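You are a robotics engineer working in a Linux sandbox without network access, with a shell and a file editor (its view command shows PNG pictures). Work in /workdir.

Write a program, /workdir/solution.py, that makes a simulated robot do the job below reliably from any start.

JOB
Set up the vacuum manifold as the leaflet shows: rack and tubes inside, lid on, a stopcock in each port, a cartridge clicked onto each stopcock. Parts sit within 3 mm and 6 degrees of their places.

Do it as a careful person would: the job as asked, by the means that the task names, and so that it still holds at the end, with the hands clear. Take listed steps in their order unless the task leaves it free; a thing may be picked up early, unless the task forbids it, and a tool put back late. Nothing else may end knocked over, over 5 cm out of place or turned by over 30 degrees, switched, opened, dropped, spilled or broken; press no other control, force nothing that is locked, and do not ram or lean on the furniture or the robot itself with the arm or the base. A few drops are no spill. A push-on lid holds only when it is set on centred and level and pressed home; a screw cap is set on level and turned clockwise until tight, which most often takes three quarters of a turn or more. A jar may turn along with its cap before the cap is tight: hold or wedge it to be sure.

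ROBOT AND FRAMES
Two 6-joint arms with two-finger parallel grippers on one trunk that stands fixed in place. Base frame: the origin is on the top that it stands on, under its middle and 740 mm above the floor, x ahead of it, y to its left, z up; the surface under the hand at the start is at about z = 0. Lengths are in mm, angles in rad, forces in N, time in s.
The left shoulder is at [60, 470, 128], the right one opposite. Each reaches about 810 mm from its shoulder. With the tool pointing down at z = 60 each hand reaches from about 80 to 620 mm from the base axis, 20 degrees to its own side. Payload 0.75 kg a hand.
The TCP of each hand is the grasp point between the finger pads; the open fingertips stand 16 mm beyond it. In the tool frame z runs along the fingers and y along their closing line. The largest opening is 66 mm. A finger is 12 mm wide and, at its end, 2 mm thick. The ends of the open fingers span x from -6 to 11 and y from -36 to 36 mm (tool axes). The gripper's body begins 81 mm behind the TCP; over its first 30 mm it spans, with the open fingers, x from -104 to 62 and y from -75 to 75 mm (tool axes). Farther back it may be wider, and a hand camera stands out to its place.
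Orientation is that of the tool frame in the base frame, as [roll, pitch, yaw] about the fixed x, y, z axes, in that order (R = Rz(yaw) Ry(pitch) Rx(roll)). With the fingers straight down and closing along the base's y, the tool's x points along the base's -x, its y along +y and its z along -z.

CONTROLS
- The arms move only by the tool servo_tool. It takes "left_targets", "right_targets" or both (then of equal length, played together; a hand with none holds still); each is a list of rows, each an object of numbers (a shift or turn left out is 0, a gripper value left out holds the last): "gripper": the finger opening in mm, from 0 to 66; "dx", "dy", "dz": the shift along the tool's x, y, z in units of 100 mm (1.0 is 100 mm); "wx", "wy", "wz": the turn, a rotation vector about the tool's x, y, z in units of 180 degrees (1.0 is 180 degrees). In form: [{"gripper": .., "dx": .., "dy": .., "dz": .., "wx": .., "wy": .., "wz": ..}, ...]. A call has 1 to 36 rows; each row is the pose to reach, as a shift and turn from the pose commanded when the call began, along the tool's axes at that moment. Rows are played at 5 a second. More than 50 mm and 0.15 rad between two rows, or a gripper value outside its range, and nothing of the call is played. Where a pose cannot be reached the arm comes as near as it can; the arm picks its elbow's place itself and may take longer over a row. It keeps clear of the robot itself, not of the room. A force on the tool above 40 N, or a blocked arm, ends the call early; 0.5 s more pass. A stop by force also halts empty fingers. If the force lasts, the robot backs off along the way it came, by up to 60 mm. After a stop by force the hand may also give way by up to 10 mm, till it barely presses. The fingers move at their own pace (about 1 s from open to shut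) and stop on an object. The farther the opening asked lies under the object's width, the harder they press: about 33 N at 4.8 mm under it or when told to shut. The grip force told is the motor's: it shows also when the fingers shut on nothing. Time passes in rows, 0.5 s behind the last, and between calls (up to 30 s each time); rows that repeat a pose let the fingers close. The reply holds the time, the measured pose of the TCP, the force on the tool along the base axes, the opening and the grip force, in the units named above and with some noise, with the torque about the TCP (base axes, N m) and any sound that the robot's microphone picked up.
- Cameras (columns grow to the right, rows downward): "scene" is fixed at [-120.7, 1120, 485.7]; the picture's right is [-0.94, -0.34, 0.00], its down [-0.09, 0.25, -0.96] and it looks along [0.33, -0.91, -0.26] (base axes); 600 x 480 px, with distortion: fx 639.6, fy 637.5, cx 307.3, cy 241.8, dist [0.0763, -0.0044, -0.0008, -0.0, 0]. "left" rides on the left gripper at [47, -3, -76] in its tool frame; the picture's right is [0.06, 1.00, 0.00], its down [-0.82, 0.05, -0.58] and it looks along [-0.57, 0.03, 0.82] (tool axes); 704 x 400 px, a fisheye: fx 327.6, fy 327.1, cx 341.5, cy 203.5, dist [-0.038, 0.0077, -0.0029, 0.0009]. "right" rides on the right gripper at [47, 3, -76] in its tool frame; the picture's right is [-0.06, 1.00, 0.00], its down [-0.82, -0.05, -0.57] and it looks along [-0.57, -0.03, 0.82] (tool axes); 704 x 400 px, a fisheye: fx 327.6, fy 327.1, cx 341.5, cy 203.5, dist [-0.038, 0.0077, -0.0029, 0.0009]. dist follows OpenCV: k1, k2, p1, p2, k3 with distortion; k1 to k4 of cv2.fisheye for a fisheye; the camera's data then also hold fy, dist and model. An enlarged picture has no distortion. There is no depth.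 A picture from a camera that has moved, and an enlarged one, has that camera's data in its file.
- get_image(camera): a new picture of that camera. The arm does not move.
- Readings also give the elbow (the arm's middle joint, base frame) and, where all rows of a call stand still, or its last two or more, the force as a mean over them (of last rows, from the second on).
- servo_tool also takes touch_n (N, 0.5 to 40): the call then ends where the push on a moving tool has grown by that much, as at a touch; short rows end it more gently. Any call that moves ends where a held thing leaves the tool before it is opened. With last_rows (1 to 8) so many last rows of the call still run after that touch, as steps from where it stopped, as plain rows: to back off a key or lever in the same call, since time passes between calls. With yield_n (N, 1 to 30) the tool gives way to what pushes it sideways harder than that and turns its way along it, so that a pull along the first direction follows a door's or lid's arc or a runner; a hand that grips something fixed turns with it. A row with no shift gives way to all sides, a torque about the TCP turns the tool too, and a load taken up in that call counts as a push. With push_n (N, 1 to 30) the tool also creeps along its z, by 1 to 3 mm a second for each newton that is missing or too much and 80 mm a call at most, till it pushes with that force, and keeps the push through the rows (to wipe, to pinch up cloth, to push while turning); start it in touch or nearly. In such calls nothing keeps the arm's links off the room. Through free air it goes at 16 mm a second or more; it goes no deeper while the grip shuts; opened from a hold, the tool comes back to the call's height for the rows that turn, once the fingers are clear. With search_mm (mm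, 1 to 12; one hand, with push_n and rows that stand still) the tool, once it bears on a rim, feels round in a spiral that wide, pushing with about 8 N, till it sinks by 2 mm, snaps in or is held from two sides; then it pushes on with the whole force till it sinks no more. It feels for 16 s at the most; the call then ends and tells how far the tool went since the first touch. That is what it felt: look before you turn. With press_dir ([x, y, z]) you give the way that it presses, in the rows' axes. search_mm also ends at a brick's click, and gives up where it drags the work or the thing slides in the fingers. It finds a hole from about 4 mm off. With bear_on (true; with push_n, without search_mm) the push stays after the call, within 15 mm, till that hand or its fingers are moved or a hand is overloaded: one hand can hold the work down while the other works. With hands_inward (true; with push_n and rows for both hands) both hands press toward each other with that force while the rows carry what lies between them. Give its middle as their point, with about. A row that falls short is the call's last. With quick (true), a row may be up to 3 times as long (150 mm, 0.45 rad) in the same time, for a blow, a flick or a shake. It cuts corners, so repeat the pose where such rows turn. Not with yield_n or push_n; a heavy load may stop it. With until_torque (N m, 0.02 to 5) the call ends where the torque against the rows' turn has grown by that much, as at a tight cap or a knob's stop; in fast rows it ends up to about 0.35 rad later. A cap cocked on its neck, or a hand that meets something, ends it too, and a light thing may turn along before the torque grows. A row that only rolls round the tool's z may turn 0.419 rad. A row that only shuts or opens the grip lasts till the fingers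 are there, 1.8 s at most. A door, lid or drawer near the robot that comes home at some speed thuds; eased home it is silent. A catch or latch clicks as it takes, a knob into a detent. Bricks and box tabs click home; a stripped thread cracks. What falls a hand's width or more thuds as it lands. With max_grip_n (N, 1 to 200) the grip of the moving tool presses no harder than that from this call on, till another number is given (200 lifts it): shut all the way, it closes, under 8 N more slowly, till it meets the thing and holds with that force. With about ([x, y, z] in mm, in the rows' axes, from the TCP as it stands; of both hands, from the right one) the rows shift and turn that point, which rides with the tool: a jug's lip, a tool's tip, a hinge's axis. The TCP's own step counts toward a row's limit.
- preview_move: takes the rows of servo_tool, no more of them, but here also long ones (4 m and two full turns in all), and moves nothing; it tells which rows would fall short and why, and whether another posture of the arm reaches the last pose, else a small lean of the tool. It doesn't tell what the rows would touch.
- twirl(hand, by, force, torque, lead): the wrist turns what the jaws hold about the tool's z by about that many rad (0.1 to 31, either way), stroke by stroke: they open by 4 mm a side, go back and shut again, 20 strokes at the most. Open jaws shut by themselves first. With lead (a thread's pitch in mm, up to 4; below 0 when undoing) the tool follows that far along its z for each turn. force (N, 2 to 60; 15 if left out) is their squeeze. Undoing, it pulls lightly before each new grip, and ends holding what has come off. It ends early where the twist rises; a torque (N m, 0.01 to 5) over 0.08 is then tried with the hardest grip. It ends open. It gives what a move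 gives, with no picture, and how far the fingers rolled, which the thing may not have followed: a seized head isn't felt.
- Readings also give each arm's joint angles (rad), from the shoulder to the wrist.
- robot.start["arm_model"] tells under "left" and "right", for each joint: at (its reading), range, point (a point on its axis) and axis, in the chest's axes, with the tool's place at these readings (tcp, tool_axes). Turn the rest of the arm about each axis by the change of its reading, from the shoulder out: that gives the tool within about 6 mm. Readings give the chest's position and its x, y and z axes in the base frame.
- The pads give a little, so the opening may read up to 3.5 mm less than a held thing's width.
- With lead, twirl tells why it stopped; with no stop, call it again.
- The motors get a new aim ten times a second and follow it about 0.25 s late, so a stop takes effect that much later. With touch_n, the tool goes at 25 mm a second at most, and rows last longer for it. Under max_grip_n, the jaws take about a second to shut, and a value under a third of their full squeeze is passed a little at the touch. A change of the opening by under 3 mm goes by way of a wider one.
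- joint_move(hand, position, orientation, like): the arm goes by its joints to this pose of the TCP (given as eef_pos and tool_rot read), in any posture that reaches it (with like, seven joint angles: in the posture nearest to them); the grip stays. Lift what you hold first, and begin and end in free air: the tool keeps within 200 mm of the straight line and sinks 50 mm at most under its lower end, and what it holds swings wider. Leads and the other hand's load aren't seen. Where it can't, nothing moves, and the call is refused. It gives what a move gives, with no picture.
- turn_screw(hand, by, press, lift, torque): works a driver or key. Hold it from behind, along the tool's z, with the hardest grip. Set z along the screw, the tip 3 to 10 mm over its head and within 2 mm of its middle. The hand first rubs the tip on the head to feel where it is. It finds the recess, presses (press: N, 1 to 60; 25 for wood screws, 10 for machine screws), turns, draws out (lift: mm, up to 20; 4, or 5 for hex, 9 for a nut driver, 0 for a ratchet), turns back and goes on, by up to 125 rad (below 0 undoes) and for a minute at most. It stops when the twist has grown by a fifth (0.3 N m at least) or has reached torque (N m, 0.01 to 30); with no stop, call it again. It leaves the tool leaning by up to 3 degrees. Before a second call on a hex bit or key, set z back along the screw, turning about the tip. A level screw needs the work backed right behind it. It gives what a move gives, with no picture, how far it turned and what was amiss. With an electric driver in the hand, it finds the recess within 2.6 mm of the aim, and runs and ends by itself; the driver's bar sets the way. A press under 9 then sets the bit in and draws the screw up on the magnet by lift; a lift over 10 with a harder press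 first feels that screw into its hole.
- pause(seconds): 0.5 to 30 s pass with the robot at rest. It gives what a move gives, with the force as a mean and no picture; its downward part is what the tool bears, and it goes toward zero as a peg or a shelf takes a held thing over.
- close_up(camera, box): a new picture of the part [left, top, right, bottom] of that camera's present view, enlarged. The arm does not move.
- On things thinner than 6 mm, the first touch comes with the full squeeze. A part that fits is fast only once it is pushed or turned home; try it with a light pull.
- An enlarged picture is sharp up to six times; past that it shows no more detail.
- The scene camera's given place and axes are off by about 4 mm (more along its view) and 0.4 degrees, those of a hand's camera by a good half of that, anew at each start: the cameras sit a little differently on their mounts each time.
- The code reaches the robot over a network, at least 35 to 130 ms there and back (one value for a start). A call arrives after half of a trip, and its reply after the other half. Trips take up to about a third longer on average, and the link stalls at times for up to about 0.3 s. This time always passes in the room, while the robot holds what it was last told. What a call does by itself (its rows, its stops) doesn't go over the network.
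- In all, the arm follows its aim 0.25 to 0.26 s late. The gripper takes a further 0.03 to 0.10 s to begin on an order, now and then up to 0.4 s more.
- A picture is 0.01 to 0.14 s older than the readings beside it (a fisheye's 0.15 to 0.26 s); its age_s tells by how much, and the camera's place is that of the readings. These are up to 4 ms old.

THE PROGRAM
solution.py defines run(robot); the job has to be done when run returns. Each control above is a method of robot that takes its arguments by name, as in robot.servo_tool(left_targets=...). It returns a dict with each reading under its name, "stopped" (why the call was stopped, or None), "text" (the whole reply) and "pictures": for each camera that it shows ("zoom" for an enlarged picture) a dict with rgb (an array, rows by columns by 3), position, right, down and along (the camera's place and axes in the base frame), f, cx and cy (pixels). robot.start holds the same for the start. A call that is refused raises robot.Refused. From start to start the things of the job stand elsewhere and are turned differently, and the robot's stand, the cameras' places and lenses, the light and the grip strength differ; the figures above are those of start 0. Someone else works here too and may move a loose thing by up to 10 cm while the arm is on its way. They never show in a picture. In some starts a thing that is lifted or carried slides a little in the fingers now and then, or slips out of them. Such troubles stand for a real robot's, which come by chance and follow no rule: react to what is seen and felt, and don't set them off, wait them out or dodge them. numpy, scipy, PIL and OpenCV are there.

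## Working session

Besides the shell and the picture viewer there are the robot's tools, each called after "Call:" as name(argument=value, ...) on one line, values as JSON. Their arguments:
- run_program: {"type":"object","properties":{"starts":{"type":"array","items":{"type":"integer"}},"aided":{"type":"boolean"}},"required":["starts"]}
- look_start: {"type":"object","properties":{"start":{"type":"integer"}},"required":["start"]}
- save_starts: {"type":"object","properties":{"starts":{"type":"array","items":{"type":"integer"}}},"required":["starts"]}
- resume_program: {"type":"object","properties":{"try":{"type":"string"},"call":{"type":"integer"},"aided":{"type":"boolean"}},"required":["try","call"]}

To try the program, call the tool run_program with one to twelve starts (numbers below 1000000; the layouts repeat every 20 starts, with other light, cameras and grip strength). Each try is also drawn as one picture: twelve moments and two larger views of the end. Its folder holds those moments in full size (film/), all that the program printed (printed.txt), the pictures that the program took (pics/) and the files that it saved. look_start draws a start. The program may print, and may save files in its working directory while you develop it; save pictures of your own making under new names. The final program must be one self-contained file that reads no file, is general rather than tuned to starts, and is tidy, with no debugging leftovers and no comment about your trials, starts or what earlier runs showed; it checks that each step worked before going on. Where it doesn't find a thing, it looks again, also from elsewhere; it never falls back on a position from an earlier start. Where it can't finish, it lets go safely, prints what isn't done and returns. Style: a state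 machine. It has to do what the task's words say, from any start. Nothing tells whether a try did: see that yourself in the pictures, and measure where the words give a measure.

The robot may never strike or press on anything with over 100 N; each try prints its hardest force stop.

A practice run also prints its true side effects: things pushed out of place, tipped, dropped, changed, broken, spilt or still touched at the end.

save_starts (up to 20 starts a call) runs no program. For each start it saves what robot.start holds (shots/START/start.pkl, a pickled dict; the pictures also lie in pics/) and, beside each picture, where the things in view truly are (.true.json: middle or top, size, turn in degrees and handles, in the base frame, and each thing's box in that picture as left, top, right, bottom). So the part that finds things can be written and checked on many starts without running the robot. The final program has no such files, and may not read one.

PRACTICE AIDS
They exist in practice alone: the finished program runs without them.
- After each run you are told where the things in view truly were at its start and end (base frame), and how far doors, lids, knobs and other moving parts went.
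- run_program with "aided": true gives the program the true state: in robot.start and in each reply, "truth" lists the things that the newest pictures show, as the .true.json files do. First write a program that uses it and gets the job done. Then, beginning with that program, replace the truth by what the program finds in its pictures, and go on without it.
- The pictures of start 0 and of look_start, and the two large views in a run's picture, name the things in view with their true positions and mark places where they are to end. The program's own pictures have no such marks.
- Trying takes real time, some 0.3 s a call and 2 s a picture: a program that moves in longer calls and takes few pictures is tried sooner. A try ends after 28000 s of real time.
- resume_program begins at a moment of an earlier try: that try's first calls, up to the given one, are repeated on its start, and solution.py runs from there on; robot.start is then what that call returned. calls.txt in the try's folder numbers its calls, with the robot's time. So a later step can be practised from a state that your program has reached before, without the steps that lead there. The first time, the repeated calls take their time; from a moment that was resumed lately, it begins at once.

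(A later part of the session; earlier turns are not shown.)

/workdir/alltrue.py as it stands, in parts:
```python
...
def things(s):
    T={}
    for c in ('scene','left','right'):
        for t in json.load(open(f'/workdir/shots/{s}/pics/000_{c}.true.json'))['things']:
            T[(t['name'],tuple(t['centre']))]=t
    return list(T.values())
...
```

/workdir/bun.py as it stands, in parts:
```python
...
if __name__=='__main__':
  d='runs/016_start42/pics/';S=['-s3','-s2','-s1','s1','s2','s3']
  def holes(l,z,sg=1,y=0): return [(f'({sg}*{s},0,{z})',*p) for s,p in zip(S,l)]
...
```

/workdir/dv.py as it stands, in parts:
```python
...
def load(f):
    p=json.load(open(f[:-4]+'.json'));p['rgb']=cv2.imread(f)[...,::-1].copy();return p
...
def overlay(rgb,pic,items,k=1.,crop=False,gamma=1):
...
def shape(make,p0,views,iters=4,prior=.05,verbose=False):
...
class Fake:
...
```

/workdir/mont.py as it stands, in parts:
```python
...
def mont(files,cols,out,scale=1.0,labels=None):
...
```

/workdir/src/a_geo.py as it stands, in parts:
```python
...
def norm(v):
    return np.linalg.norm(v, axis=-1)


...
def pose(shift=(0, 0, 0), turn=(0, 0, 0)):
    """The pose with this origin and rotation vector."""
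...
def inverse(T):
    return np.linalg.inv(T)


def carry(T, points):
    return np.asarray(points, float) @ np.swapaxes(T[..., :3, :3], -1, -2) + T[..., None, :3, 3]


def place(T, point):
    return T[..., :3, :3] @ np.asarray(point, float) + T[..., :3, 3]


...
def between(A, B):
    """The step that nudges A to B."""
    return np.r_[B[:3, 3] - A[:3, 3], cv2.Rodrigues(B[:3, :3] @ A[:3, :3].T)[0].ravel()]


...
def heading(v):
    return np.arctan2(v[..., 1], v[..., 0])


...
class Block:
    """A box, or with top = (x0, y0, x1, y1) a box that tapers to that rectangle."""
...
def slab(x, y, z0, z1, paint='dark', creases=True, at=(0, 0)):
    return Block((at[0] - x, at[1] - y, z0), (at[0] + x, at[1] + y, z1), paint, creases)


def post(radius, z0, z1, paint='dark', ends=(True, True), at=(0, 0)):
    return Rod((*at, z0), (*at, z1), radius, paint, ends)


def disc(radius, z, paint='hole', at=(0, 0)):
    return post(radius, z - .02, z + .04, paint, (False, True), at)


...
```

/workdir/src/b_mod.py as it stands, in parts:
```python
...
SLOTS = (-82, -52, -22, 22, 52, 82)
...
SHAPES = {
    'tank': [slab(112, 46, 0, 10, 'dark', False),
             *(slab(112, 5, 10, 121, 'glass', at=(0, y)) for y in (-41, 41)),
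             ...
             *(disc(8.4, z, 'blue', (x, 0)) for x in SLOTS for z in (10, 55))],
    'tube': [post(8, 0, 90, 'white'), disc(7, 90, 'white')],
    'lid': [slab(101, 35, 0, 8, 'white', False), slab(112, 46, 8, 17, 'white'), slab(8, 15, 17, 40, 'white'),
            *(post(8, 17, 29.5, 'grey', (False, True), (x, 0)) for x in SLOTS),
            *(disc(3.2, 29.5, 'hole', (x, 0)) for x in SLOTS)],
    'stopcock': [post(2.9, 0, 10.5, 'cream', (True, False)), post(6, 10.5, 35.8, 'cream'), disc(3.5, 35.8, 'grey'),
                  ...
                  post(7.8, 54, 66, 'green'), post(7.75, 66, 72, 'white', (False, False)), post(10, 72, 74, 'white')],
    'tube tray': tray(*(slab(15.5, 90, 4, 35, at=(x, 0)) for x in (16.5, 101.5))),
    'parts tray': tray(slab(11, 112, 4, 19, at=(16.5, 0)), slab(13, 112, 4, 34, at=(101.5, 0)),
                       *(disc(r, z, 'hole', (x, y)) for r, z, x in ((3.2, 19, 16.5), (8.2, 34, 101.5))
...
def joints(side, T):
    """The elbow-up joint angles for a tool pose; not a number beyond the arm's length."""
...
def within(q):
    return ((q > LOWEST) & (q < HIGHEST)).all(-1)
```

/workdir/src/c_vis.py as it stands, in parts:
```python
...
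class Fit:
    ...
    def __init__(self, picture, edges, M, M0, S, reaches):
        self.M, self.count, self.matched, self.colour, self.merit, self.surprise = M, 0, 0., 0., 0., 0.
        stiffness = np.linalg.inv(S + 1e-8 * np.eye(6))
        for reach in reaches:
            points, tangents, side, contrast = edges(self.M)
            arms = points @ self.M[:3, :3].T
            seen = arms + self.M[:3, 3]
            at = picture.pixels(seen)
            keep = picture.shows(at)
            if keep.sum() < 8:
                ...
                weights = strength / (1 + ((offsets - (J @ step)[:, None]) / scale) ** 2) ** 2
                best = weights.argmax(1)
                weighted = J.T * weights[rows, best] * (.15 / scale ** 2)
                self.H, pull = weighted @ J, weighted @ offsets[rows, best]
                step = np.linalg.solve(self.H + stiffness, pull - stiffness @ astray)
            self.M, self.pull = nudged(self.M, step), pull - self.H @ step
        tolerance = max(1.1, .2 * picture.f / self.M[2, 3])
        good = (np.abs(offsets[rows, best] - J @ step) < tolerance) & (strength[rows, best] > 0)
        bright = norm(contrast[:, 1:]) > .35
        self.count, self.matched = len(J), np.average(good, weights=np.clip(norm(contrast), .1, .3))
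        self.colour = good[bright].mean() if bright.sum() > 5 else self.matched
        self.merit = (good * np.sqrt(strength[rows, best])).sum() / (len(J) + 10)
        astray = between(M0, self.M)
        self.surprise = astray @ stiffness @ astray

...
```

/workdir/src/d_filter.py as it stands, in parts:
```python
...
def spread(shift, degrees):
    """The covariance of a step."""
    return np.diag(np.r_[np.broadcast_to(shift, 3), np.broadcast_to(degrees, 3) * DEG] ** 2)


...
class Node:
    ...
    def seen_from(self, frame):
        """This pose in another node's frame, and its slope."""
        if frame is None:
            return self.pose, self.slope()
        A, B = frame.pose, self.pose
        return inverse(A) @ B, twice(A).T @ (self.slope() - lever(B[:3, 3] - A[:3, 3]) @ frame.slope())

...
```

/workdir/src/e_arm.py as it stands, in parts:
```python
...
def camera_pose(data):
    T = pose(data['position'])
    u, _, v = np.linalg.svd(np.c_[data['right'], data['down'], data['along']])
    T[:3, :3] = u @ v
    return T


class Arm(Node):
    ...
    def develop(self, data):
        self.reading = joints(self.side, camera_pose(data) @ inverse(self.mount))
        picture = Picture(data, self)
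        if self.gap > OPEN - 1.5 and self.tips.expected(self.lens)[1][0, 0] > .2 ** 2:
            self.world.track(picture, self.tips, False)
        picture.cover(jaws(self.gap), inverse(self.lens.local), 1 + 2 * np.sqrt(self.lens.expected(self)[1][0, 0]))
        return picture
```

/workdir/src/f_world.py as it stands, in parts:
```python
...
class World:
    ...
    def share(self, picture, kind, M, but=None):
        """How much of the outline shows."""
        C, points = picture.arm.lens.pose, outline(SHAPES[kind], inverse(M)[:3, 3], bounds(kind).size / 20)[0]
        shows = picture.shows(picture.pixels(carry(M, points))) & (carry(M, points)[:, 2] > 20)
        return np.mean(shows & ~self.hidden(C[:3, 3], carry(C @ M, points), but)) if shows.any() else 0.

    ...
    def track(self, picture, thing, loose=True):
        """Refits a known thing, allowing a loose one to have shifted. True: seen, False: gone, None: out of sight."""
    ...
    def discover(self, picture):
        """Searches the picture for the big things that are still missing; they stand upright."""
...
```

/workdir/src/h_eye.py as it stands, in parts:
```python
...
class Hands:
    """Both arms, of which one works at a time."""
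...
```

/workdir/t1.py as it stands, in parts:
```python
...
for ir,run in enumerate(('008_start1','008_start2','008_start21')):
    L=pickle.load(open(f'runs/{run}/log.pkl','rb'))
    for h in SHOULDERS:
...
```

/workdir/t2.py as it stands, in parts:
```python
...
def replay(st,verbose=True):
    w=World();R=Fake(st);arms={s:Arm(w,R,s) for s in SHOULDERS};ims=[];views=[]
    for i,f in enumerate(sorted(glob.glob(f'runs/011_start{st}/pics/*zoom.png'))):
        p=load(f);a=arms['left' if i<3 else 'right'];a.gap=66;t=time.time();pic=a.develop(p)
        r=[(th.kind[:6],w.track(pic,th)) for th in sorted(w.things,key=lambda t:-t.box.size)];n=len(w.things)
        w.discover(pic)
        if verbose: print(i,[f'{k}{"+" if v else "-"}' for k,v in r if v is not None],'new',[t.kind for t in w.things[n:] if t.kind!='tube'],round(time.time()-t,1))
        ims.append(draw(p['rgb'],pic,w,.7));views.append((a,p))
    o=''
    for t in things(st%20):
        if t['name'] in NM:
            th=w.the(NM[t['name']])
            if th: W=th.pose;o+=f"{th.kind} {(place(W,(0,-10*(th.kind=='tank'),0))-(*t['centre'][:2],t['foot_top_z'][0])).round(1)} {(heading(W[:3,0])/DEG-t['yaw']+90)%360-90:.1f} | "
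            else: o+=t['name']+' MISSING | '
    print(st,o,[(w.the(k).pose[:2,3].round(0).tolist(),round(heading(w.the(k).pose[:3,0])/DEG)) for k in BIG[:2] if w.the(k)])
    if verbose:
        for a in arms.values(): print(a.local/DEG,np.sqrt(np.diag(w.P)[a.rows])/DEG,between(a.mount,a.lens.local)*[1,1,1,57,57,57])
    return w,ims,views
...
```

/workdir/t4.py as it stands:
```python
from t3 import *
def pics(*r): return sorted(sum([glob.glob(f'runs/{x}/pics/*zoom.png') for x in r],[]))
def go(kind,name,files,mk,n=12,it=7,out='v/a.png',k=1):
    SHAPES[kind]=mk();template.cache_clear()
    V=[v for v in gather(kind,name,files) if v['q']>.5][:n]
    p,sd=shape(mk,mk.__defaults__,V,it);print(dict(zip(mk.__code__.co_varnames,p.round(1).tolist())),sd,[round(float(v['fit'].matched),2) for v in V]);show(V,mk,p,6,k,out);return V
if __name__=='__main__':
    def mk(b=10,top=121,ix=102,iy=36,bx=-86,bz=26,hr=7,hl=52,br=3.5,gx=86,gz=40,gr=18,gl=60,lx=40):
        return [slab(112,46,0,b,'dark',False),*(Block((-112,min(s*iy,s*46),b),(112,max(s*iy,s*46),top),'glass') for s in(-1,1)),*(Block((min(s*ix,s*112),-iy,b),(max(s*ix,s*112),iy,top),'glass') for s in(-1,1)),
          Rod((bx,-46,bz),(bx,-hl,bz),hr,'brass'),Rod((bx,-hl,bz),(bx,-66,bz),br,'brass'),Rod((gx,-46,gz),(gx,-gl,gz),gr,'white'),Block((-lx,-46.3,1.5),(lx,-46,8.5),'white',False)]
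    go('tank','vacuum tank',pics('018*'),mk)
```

View /workdir/v/b.png

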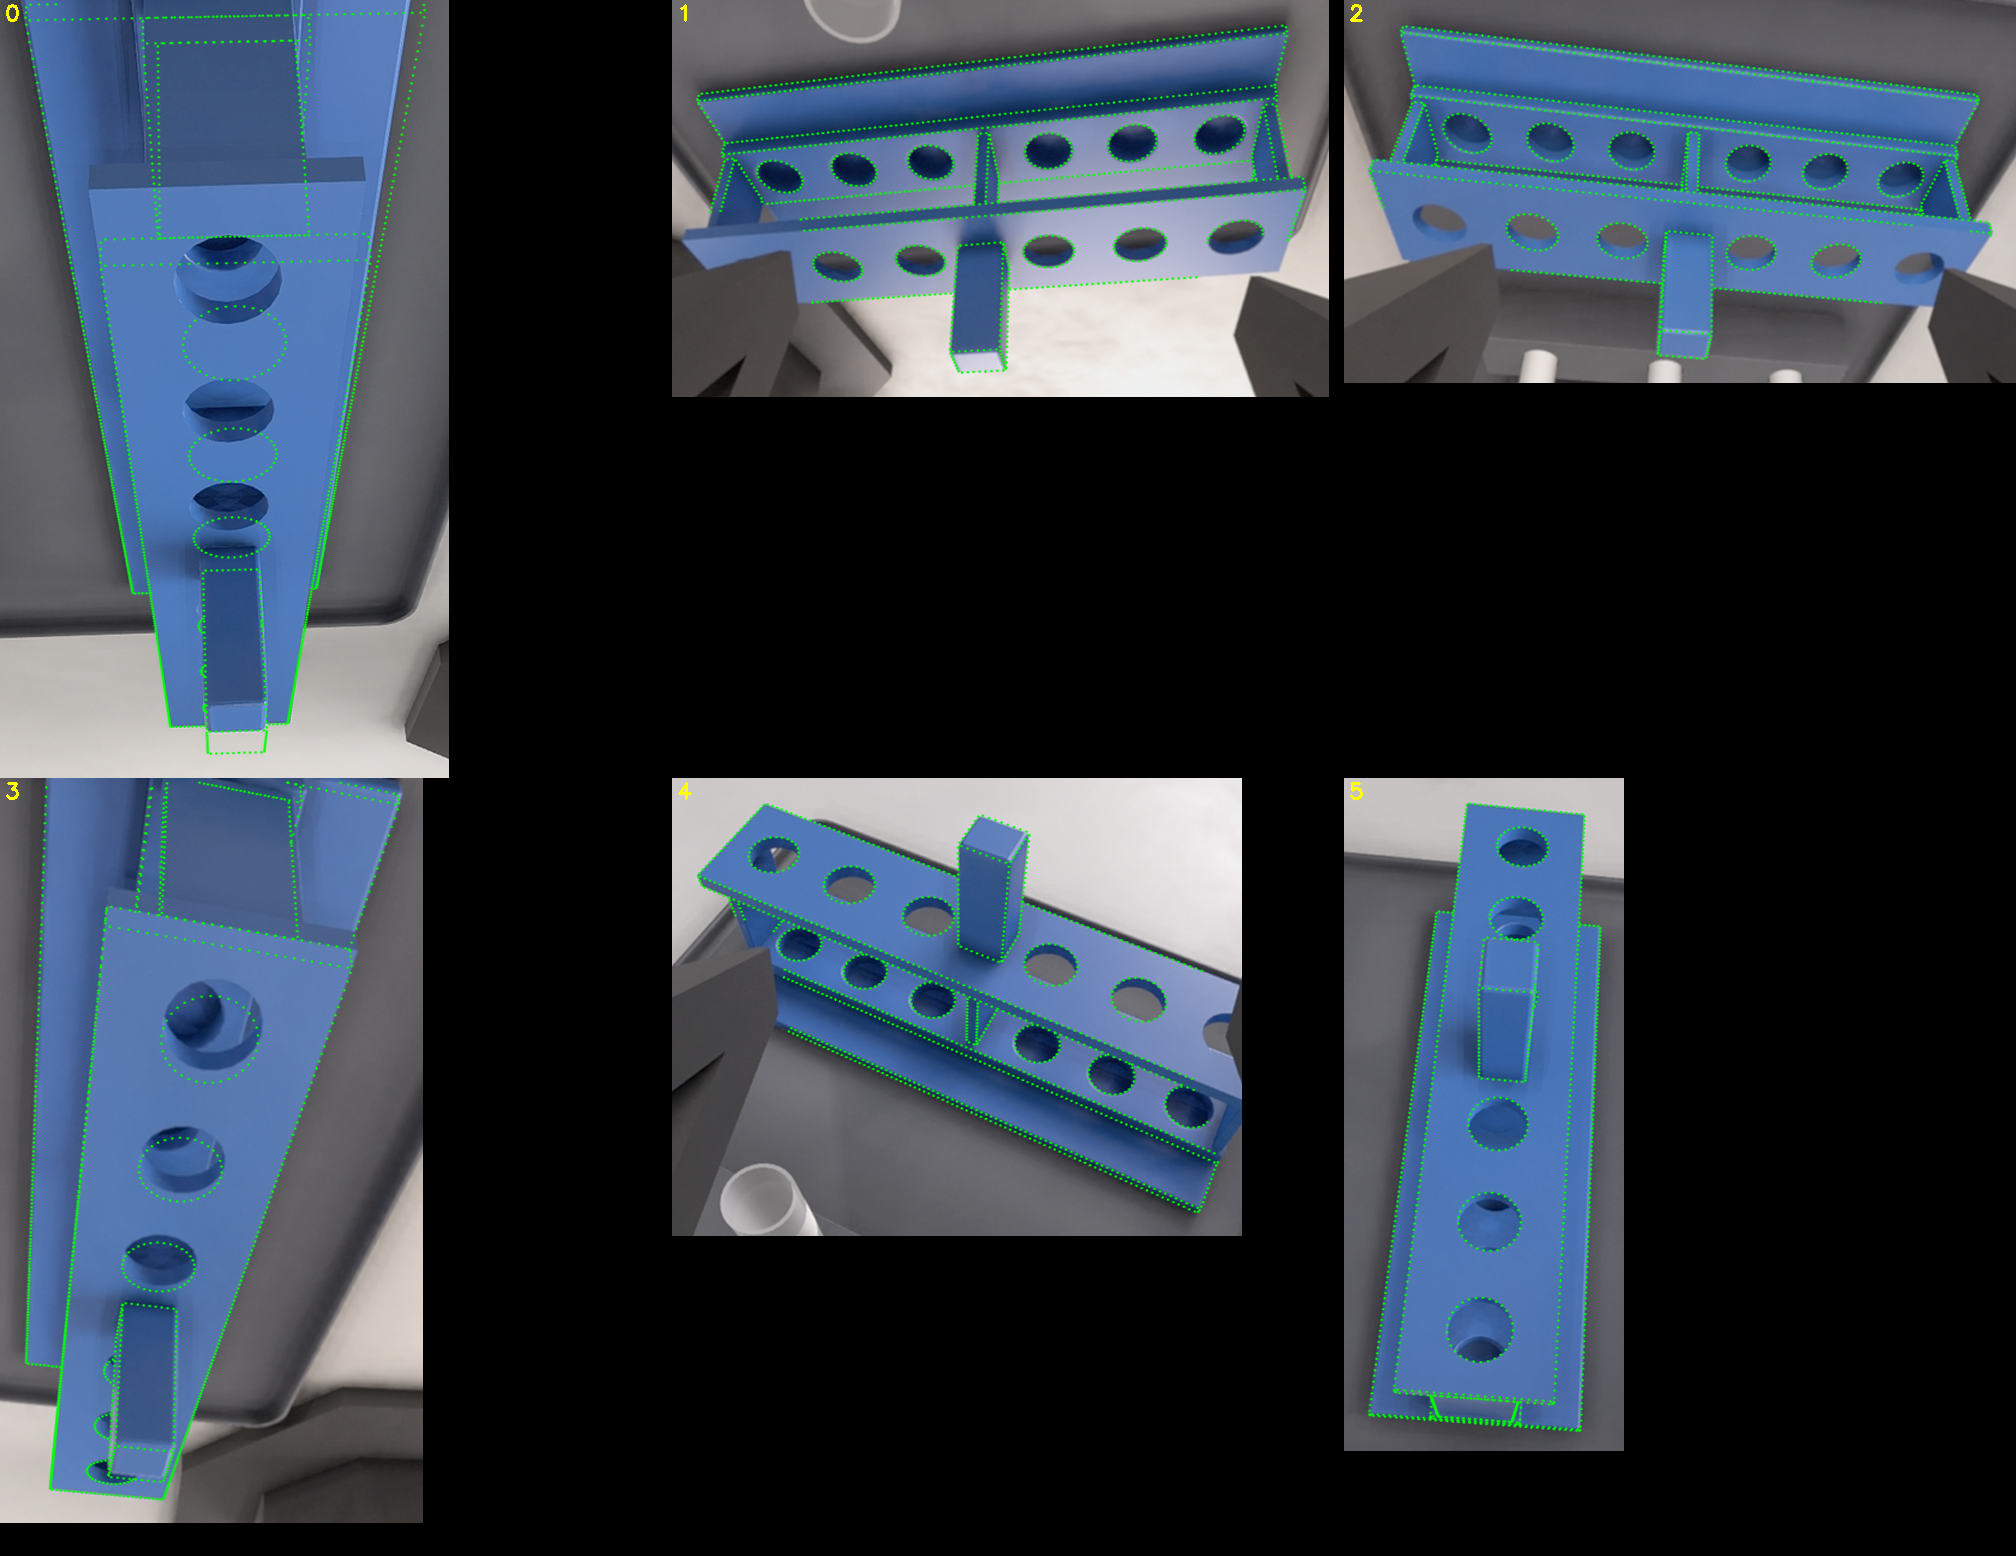

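```bash
cd /workdir; python3 - <<'E'
s=open('src/b_mod.py').read()
a=s.index("    'tank': [");b=s.index("    'tube': [")
s=s[:a]+"""    'tank': [slab(112, 46, 3, 14.5, 'dark', False), slab(108, 42, 0, 3, 'dark', False),
             *(slab(112, 4.8, 14.5, 121, 'glass', at=(0, y)) for y in (-41.1, 41.1)),
             *(slab(4.5, 36.3, 14.5, 121, 'glass', at=(x, 0)) for x in (-107.5, 107.5)),
             Rod((-86.4, -46, 30), (-86.4, -52, 30), 6.8, 'brass'), Rod((-86.4, -52, 30), (-86.4, -66, 30), 3.3, 'brass'),
             Rod((86, -46, 39.5), (86, -58, 39.5), 16, 'white'), Block((-42, -46.3, 4.5), (42, -46, 13), 'white', False)],
    'rack': [slab(99, 33, 0, 4, 'blue'), slab(99, 13.6, 4, 9.5, 'blue'), slab(99, 20, 50, 55, 'blue'),
             *(slab(2, 11.2, 9.5, 50, 'blue', at=(x, 0)) for x in (-97, 0, 97)), slab(7.8, 6.8, 55, 96, 'blue'),
             *(disc(8.5, z, 'blue', (x, 0)) for x in SLOTS for z in (9.5, 55))],
"""+s[b:]
open('src/b_mod.py','w').write(s)
s=open('src/c_vis.py').read()
s=s.replace("self.M, self.count, self.matched, self.colour, self.merit, self.surprise = M, 0, 0., 0., 0., 0.","self.M, self.count, self.matched, self.least, self.colour, self.merit, self.surprise = M, 0, 0, 0, 0, 0, 0")
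a=s.index("        bright = norm(");b=s.index("        astray = between(M0, self.M)\n        self.surprise")
s=s[:a]+"""        bright, plain = norm(contrast[:, 1:]) > .35, np.clip(norm(contrast), .1, .3)
        self.count, self.matched = len(J), np.average(good, weights=plain)
        whole, found = ((J.T * (plain * these)) @ J + 5 * stiffness for these in (1, good))
        self.least = np.linalg.eigvals(np.linalg.solve(whole, found)).real.min()  # the share matched in the worst direction
        self.colour = good[bright].mean() if bright.sum() > 5 else self.matched
        self.merit = (good * np.sqrt(strength[rows, best])).sum() / (len(J) + 10) * (1 + .3 * self.least)
"""+s[b:]
open('src/c_vis.py','w').write(s)
E
cat > /tmp/a.py <<'E'
import sys; sys.path.insert(0,'/workdir')
from t4 import *
def mk(p0=8,p1=17,py=46,kx=8,ky=15,kt=40,r=8,pt=29.5,hr=3.2,s1=22,s2=52,s3=82):
    SL=(-s3,-s2,-s1,s1,s2,s3)
    return [slab(101,35,0,p0,'white',False),slab(112,py,p0,p1,'white'),slab(kx,ky,p1,kt,'white'),*(post(r,p1,pt,'grey',(False,True),(x,0)) for x in SL),*(disc(hr,pt,'hole',(x,0)) for x in SL)]
V=go('lid','manifold lid',pics('016*','015_start42','006*'),mk,out='v/b.png',k=1.2);print([round(float(v['fit'].least),2) for v in V])
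E
time python3 /tmp/a.py
```

```text
lid 25 [(216, 0.51), (240, 0.87), (249, 0.69), (252, 0.79), (255, 0.65), (258, 0.8), (259, 0.83), (261, 0.68), (315, 0.8), (316, 0.67), (322, 0.61), (324, 0.7), (341, 0.73), (386, 0.76), (491, 0.87), (512, 0.8), (523, 0.86), (543, 0.77), (574, 0.73), (600, 0.81), (709, 0.82), (712, 0.81), (766, 0.63), (800, 0.52), (871, 0.77)]
{'p0': 7.4, 'p1': 15.9, 'py': 45.9, 'kx': 7.8, 'ky': 15.0, 'kt': 38.7, 'r': 8.0, 'pt': 28.6, 'hr': 3.4, 's1': 22.1, 's2': 52.2, 's3': 82.3} [0.2  0.26 0.05 0.07 0.11 0.31 0.05 0.24 0.09 0.09 0.09 0.11] [0.53, 0.88, 0.73, 0.8, 0.68, 0.84, 0.78, 0.69, 0.82, 0.69, 0.61, 0.75]
[0.28, 0.8, 0.56, 0.64, 0.4, 0.69, 0.66, 0.52, 0.68, 0.52, 0.31, 0.47]
real	0m29.063s
user	0m28.627s
sys	0m0.732s
```

View /workdir/v/b.png

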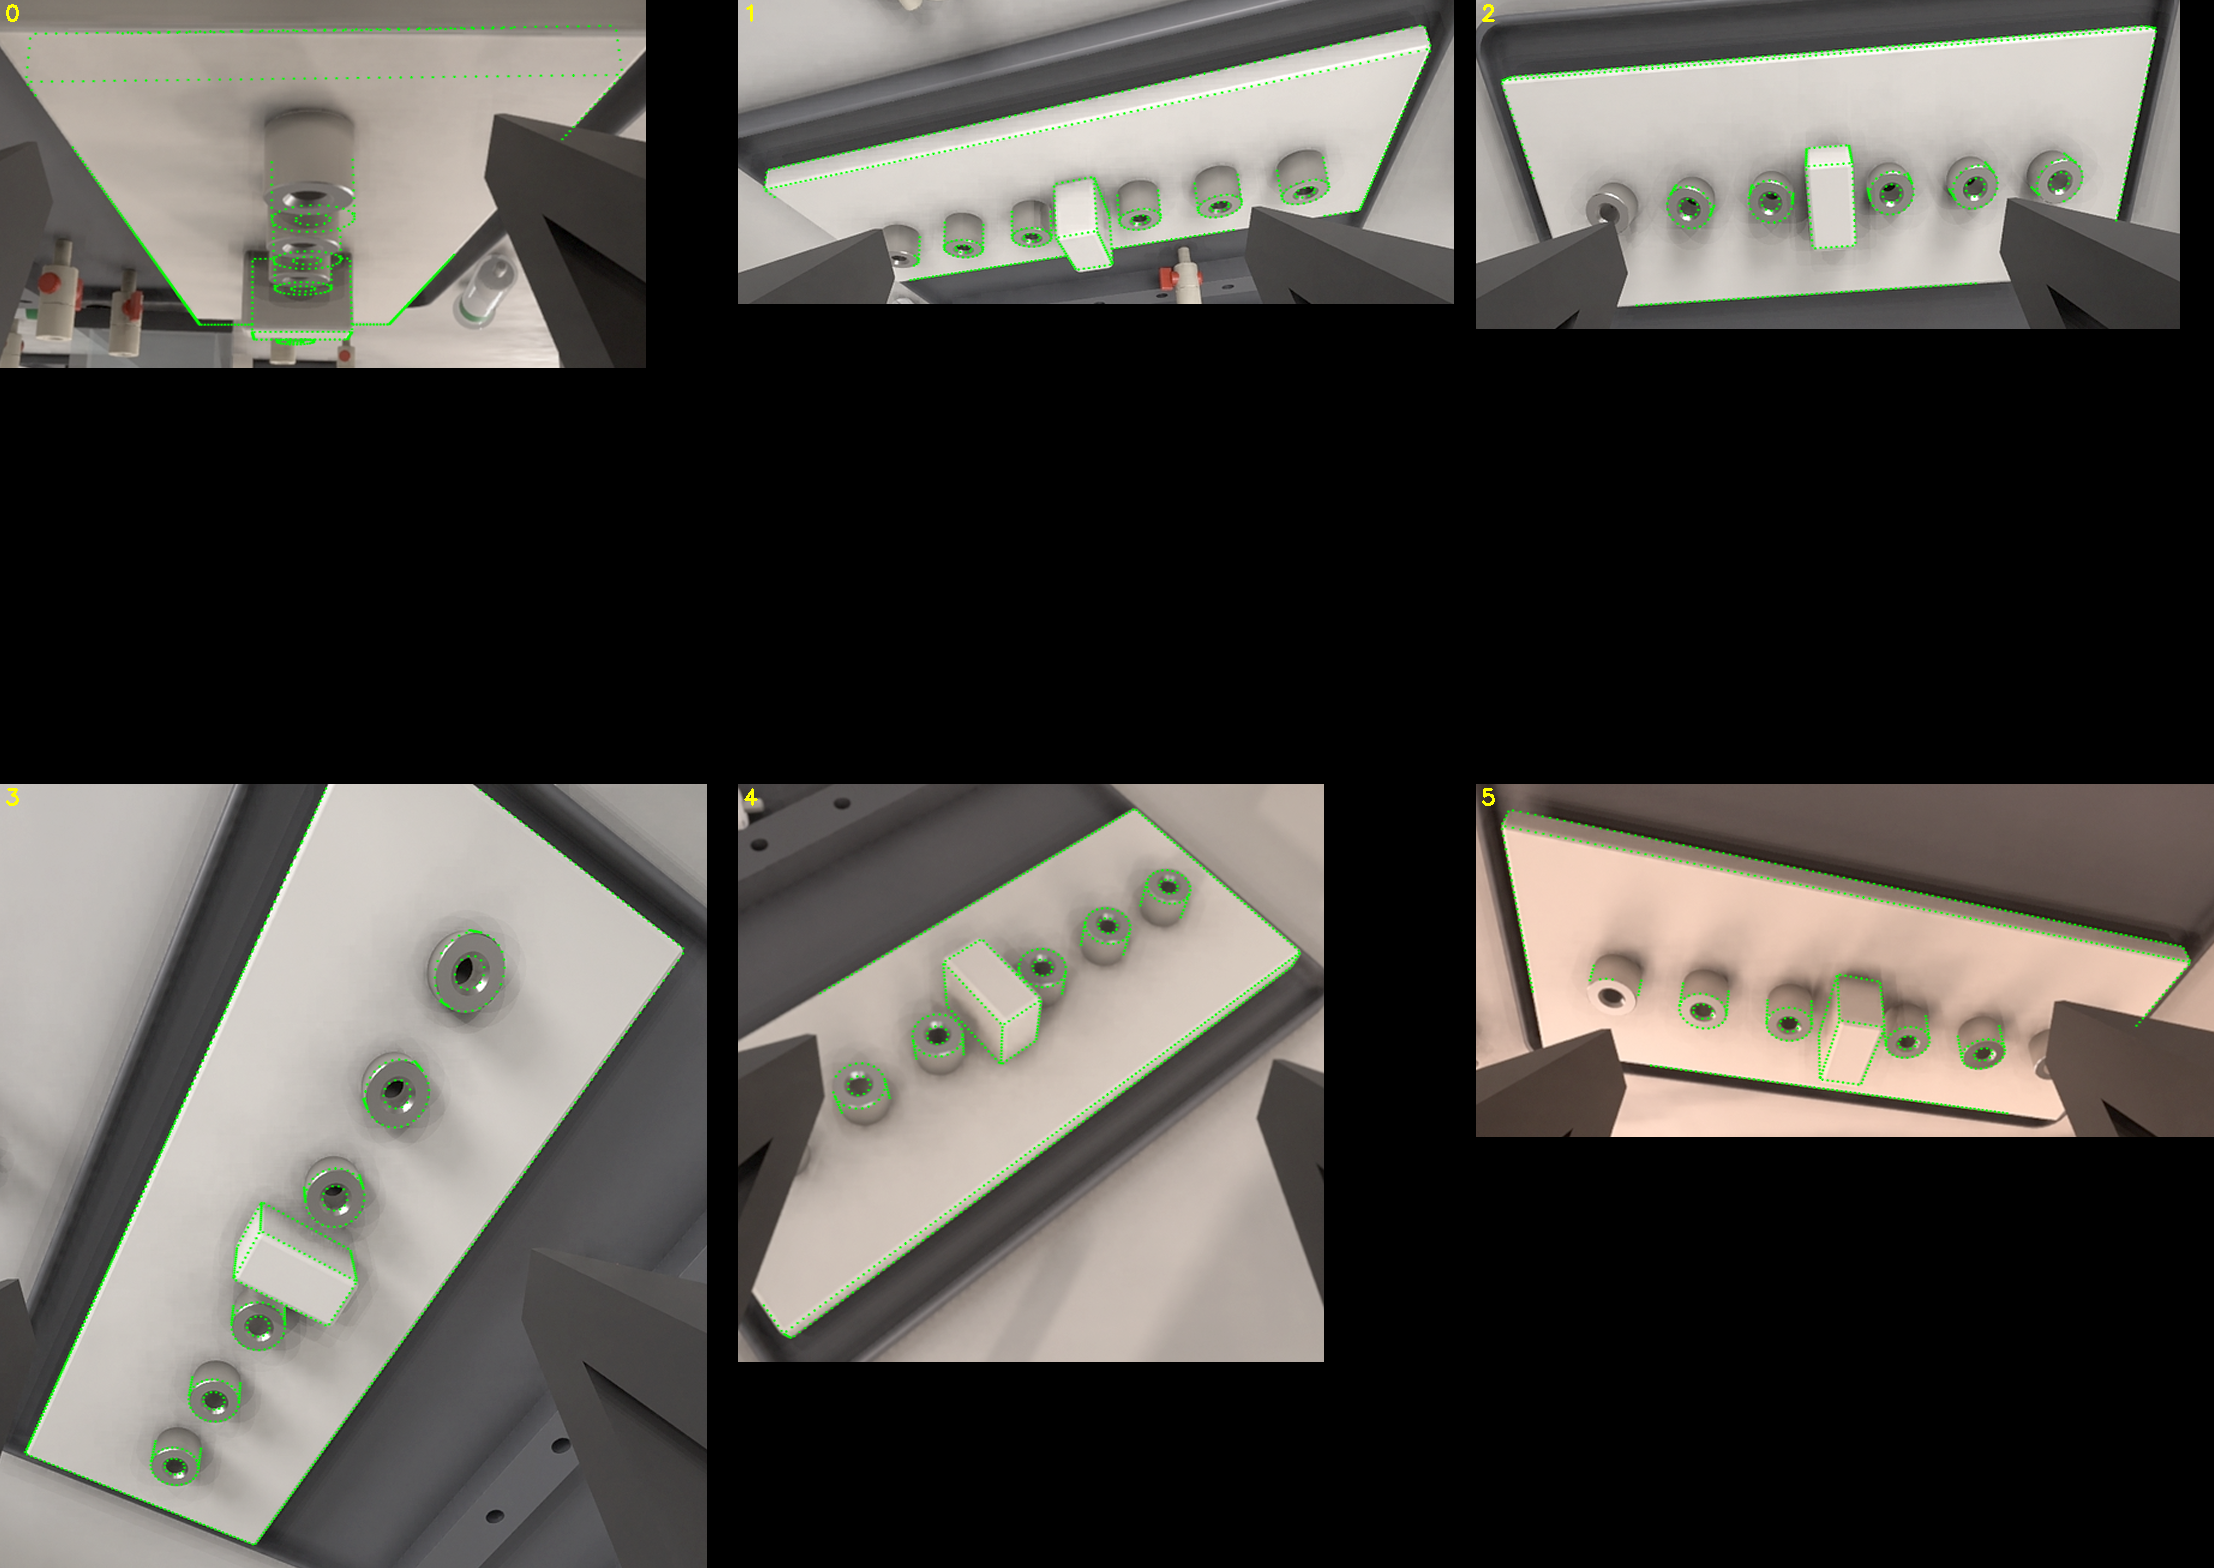

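```bash
cd /workdir; python3 - <<'E'
s=open('src/b_mod.py').read()
s=s.replace("""*(post(8, 17, 29.5, 'grey', (False, True), (x, 0)) for x in SLOTS),
            *(disc(3.2, 29.5, 'hole', (x, 0)) for x in SLOTS)]""","""*(post(8, 17, 29.6, 'grey', at=(x, 0)) for x in SLOTS), *(disc(3.6, 29.6, 'grey', (x, 0)) for x in SLOTS)]""")
s=s.replace("slab(101, 35, 0, 8, 'white', False), slab(112, 46, 8, 17, 'white')","slab(101, 35, 0, 8.5, 'white', False), slab(112, 46, 8.5, 17, 'white')")
open('src/b_mod.py','w').write(s)
E
cat > t5.py <<'E'
from t4 import *
def side_of(p,arms):
    C=camera_pose(p);best=None
    for a in arms:
        q=joints(a.side,C@inverse(a.mount))
        if within(q): best=a if best is None else None
    return best
def replay(run,verbose=True,n=99):
    st=int(run.split('start')[1]);h=Hands(Fake(st));w=h.world;V=[]
    sides=pickle.load(open(f'runs/{run}/log.pkl','rb')) if run[:3]=='016' else ['left']*3+['right']*5
    for sd,f in list(zip(sides,pics(run)))[:n]:
        p=load(f);a=h.arms[sd=='right'];a.gap=66;t=time.time();pic=a.develop(p)
        r=[(th.kind[:6],w.track(pic,th)) for th in sorted(w.things,key=lambda t:-t.box.size)];k=len(w.things)
        w.discover(pic)
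        if verbose: print(f[-12:-9],[f'{k}{"+" if v else "-"}' for k,v in r if v is not None],'new',[t.kind for t in w.things[k:] if t.kind!='tube'],round(time.time()-t,1))
        V.append((a,p,pic))
    o=''
    for t in things(st%20):
        if t['name'] in NM:
            th=w.the(NM[t['name']])
            if th: W=th.pose;o+=f"{th.kind} {(place(W,(0,-10*(th.kind=='tank'),0))-(*t['centre'][:2],t['foot_top_z'][0])).round(1)} {(heading(W[:3,0])/DEG-t['yaw']+90)%360-90:.1f} | "
            else: o+=t['name']+' MISSING | '
    print(run,o,[(k,w.the(k).pose[:3,3].round(0).tolist(),round(heading(w.the(k).pose[:3,0])/DEG)) for k in BIG if w.the(k) and k not in NM.values()])
    return h,V
def again(a,p,pic): a.reading=joints(a.side,camera_pose(p)@inverse(a.mount));return a.lens.pose
if __name__=='__main__':
    for r in sys.argv[1:]: replay(r,len(sys.argv)<3)
E
cat > /tmp/a.py <<'E'
import sys; sys.path.insert(0,'/workdir')
from t5 import *
VV={k:[] for k in ('tube tray','parts tray','tube')};S=[]
for run in ('016_start44','016_start42'):
    h,V=replay(run);w=h.world
    for a,p,pic in V:
        S.append((run,again(a,p,pic),p))
        for th in w.things:
            M=th.seen_from(a.lens)[0]
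            if th.kind in VV and w.share(pic,th.kind,M,th)>.55 and norm(M[:3,3])<(480,330)[th.kind=='tube']:
                VV[th.kind].append(dict(pic=pic,M=M,M0=M,S=spread(1,.2),rgb=p['rgb']))
pickle.dump(S,open('v/cal.pkl','wb'))
def tr(x,y,f,rt,rw): return [slab(x,y,0,f,'dark',False),*(slab(rw/2,y,0,rt,'dark',False,(s*(x-rw/2),0)) for s in(-1,1)),*(slab(x-rw,rw/2,0,rt,'dark',False,(0,s*(y-rw/2))) for s in(-1,1))]
def m1(x=165,y=122.5,rt=10,rw=6,bx=15.5,by=90,bz=35,x1=16.5,x2=101.5): return tr(x,y,4,rt,rw)+[slab(bx,by,4,bz,at=(c,0)) for c in(x1,x2)]
def m2(x=165,y=122.5,rt=10,rw=6,ax=11,ay=112,az=19,bx=13,by=112,bz=34,x1=16.5,x2=101.5,r1=3.2,r2=8.2,d=38): return tr(x,y,4,rt,rw)+[slab(ax,ay,4,az,at=(x1,0)),slab(bx,by,4,bz,at=(x2,0)),*(disc(r,z,'hole',(c,k*d)) for r,z,c in((r1,az,x1),(r2,bz,x2)) for k in np.arange(-2.5,3))]
ims=[]
for k,mk in (('tube tray',m1),('parts tray',m2)):
    V=VV[k][:9];p,sd=shape(mk,mk.__defaults__,V,6);print(k,len(V),dict(zip(mk.__code__.co_varnames,p.round(1).tolist())),[round(float(v['fit'].matched),2) for v in V])
    ims+=[overlay(v['rgb'],v['pic'],[(mk(*p),v['M'])],1,True,.6) for v in V[:3]]
mont(ims,3,'v/a.png')
E
time python3 /tmp/a.py
```

```text
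008 [] new ['tube tray', 'parts tray', 'tank'] 9.3
013 ['parts +', 'tank+'] new ['lid'] 2.3
015 ['tube t+', 'parts +', 'tank+', 'lid+'] new [] 1.7
020 ['tube t+', 'parts +', 'tank+', 'lid+', 'tube+', 'tube+'] new ['rack'] 2.0
025 ['parts +', 'tank+', 'lid+', 'rack-'] new [] 0.8
029 ['tube t+', 'parts +', 'tank+', 'rack+', 'tube+', 'tube+', 'tube+', 'tube+', 'tube+'] new [] 1.1
033 ['parts +'] new [] 0.5
037 ['lid+'] new [] 0.5
040 ['lid+'] new [] 0.5
045 ['parts +', 'lid+'] new [] 1.1
047 ['parts +', 'lid+'] new [] 0.8
051 ['parts +', 'lid+'] new [] 0.7
054 ['tube t+', 'rack+', 'tube+', 'tube+', 'tube+', 'tube+', 'tube+', 'tube+'] new [] 1.3
058 ['tube t+', 'rack+', 'tube+', 'tube+', 'tube+', 'tube-', 'tube+', 'tube+'] new [] 1.5
061 ['rack+', 'tube+', 'tube+', 'tube+'] new [] 0.6
064 ['tube t+', 'rack+', 'tube+', 'tube+', 'tube+', 'tube+', 'tube-', 'tube+'] new [] 1.4
066 ['rack+'] new [] 0.4
069 ['rack+'] new [] 0.5
071 ['tube t+', 'rack+', 'tube+', 'tube+'] new [] 1.0
016_start44 tank [-0.4 -2.2  0.5] -1.1 | rack [ 1.7  0.5 -0.6] -0.7 | lid [-2.1 -0.6 -0.4] 179.6 |  [('tube tray', [280.0, 247.0, 1.0], -7), ('parts tray', [345.0, -281.0, 2.0], 0)]
006 [] new ['tube tray', 'parts tray', 'rack'] 3.6
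010 ['tube t+', 'parts +', 'rack+'] new ['lid'] 1.7
013 ['tube t+', 'parts +', 'lid+', 'rack+'] new [] 1.5
018 ['tube t+', 'rack+', 'tube+', 'tube+', 'tube+', 'tube+', 'tube+'] new [] 1.6
020 ['tube t+', 'parts +', 'lid+'] new ['tank'] 1.4
023 ['tube t+', 'lid-', 'tank+', 'rack+', 'tube+', 'tube+'] new [] 1.4
028 ['parts +', 'lid+', 'tank+'] new [] 0.6
031 ['parts +', 'lid+'] new [] 0.8
039 ['lid+'] new [] 0.4
044 ['parts +', 'lid+', 'tank-'] new [] 0.8
048 ['parts +', 'lid+'] new [] 0.6
052 ['tube t+', 'rack+', 'tube+', 'tube+', 'tube+', 'tube+', 'tube+', 'tube+'] new [] 1.4
056 ['tube t+', 'rack+', 'tube+', 'tube+', 'tube+', 'tube+', 'tube+', 'tube+'] new [] 2.0
059 ['rack+', 'tube+', 'tube+'] new [] 0.5
061 ['tube t+', 'rack+', 'tube+', 'tube+', 'tube+', 'tube+', 'tube+', 'tube+'] new [] 3.1
065 ['rack+'] new [] 0.4
069 ['tube t+', 'rack+', 'tube+', 'tube+'] new [] 0.7
072 ['tube t+', 'rack+', 'tube+', 'tube+'] new [] 0.6
016_start42 tank [-0.1 -0.5 -0.1] -0.1 | rack [-0.3  0.   0.1] -0.0 | lid [-0.6 -0.6 -1. ] 179.9 |  [('tube tray', [346.0, 270.0, 0.0], 0), ('parts tray', [347.0, -282.0, -0.0], 0)]
tube tray 6 {'x': 165.2, 'y': 123.6, 'rt': 8.8, 'rw': 6.0, 'bx': 16.4, 'by': 90.3, 'bz': 35.3, 'x1': 18.9, 'x2': 103.9} [0.33, 0.67, 0.73, 0.8, 0.61, 0.73]
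parts tray 6 {'x': 164.5, 'y': 122.1, 'rt': 11.6, 'rw': 4.7, 'ax': 11.3, 'ay': 112.3, 'az': 17.5, 'bx': 13.6, 'by': 112.1, 'bz': 31.3, 'x1': 18.0, 'x2': 102.9, 'r1': 3.2, 'r2': 8.2, 'd': 38.1} [0.73, 0.74, 0.83, 0.87, 0.78, 0.88]
real	1m37.130s
user	1m37.414s
sys	0m1.678s
```

View /workdir/v/a.png

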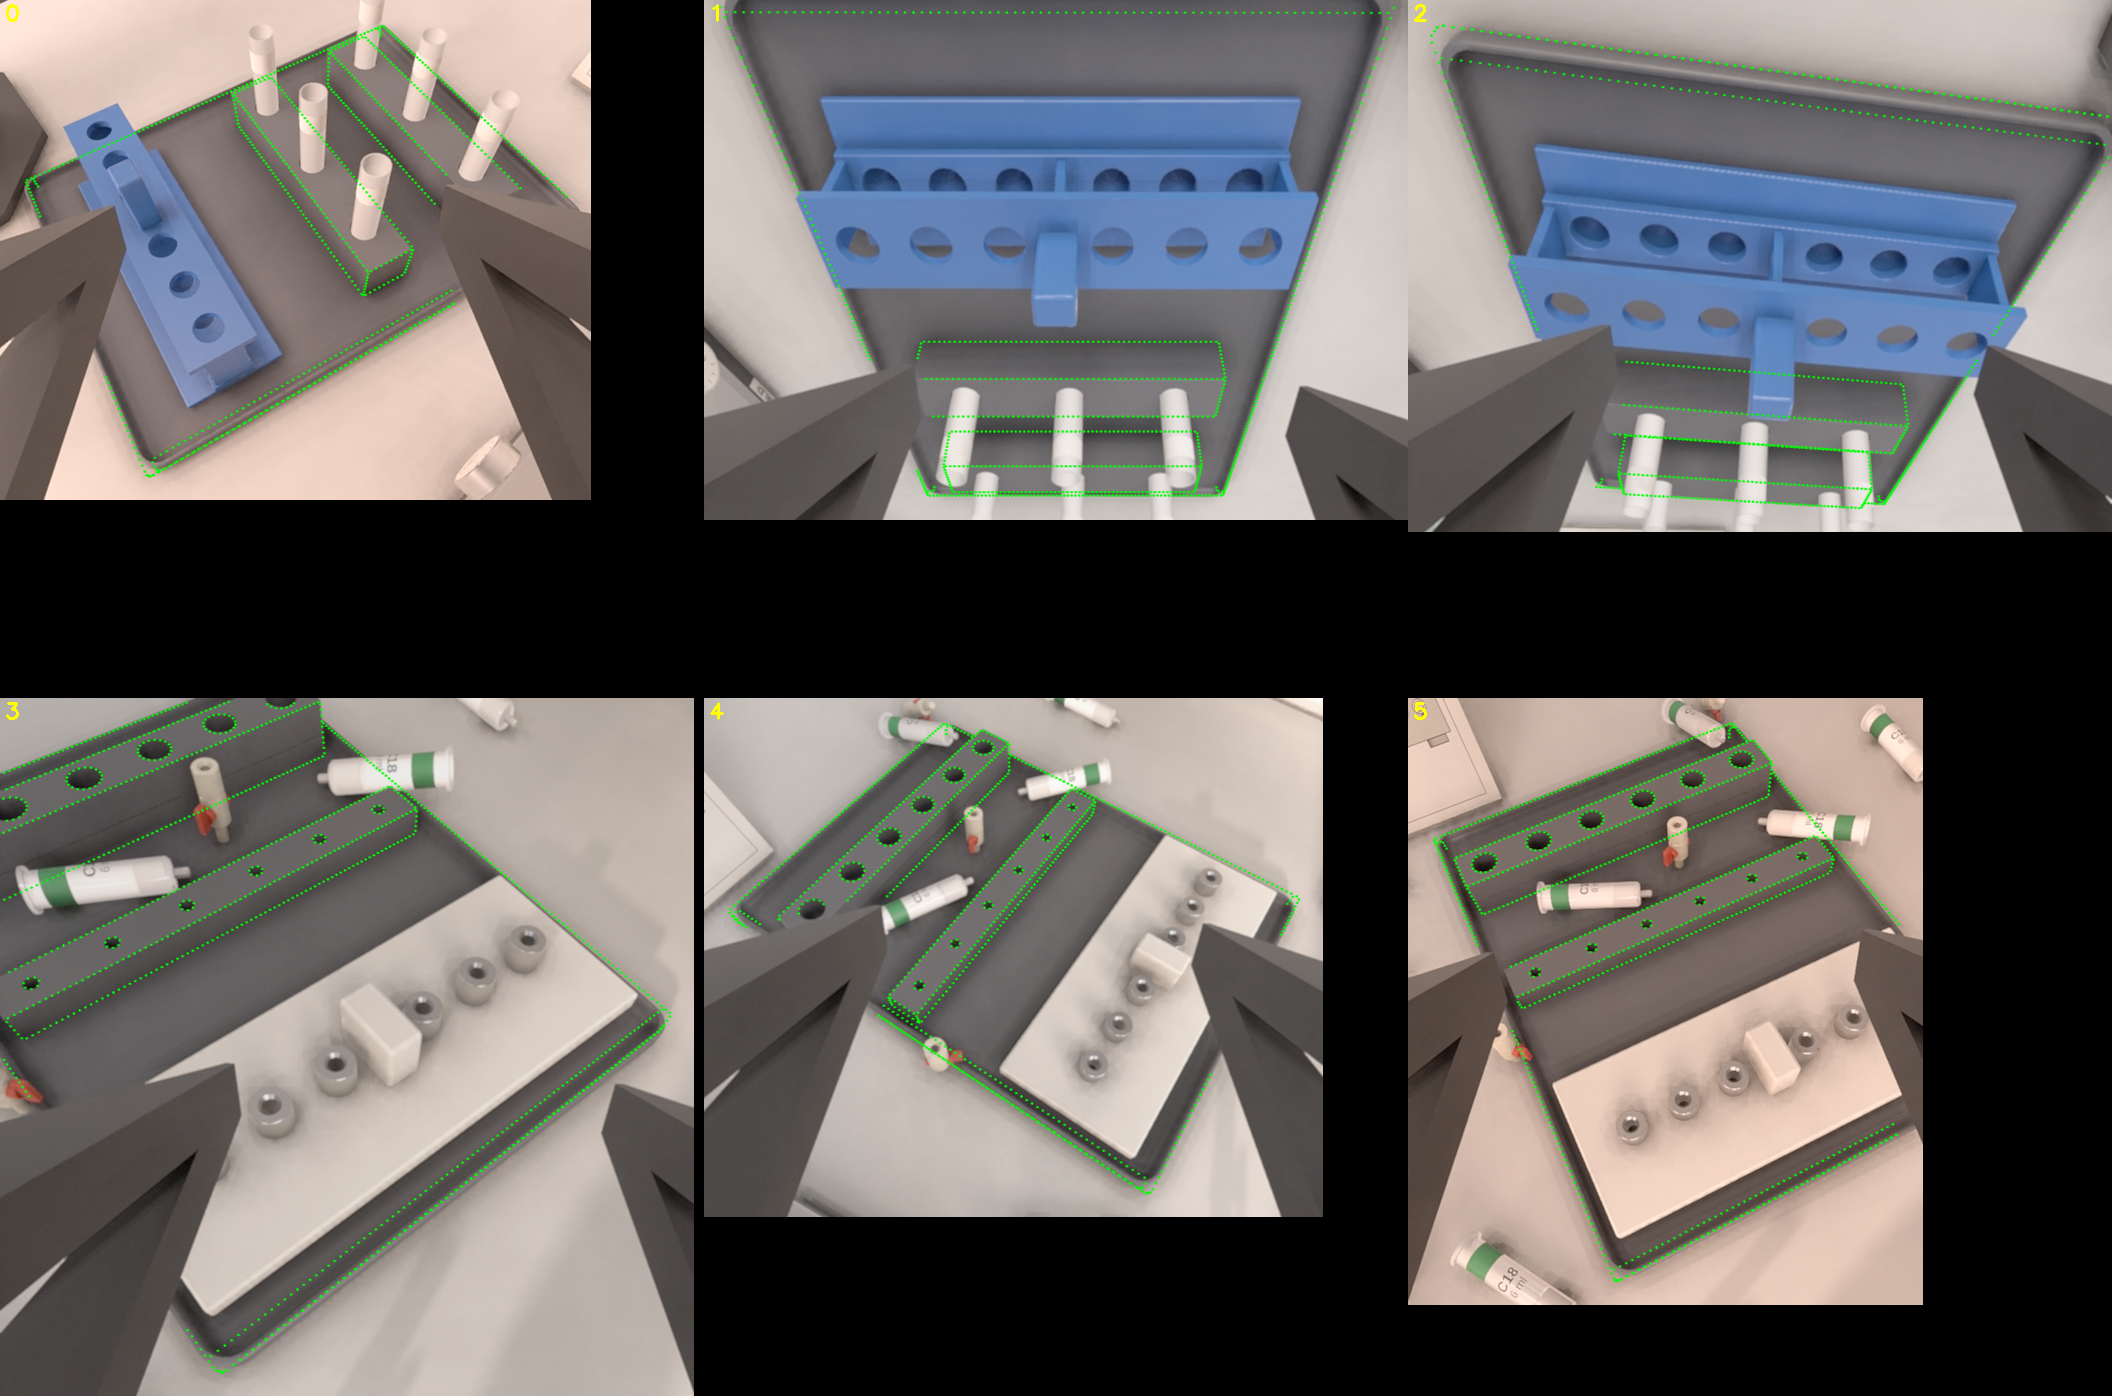

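```bash
cd /workdir; cat > /tmp/a.py <<'E'
import sys; sys.path.insert(0,'/workdir')
from t5 import *
S=[s for s in pickle.load(open('v/cal.pkl','rb')) if s[0]=='016_start42']
def ortho(C,p,T,xr,yr,k=2,ga=.6):
    Xg,Yg=np.meshgrid(np.arange(xr[0]*k,xr[1]*k)/k,np.arange(yr[1]*k,yr[0]*k,-1)/k)
    P=carry(inverse(C)@T,np.stack([Xg,Yg,0*Xg],-1).reshape(-1,3));u=(P[:,:2]/P[:,2:]*p['f']+(p['cx'],p['cy'])).reshape(Xg.shape+(2,)).astype(np.float32)
    im=cv2.remap((255*(p['rgb'][...,::-1]/255.)**ga).astype(np.uint8),u,None,cv2.INTER_CUBIC)
    for x in range(-(-xr[0]//20)*20,xr[1],20):
        for y in range(-(-yr[0]//20)*20,yr[1],20): cv2.circle(im,(int((x-xr[0])*k),int((yr[1]-y)*k)),2 if x%100==0 and y%100==0 else 1,(0,0,255) if x%100==0 and y%100==0 else (0,255,255),-1)
    return im
if __name__=='__main__':
  ims=[ortho(*S[i][1:],pose((350,270,8)),(-180,180),(-140,140),1.8) for i in (0,3,11)]+[ortho(*S[i][1:],pose((345,-280,8)),(-180,180),(-140,140),1.8) for i in (1,4,10)]
  mont(ims,3,'v/a.png')
  cv2.imwrite('v/b.png',np.hstack([cv2.imread('runs/016_start44/pics/015_zoom.png'),cv2.imread('runs/016_start42/pics/023_zoom.png'),cv2.imread('runs/016_start42/pics/013_zoom.png')]))
E
cp /tmp/a.py orth.py; python3 orth.py
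```

```text
(no output)
```

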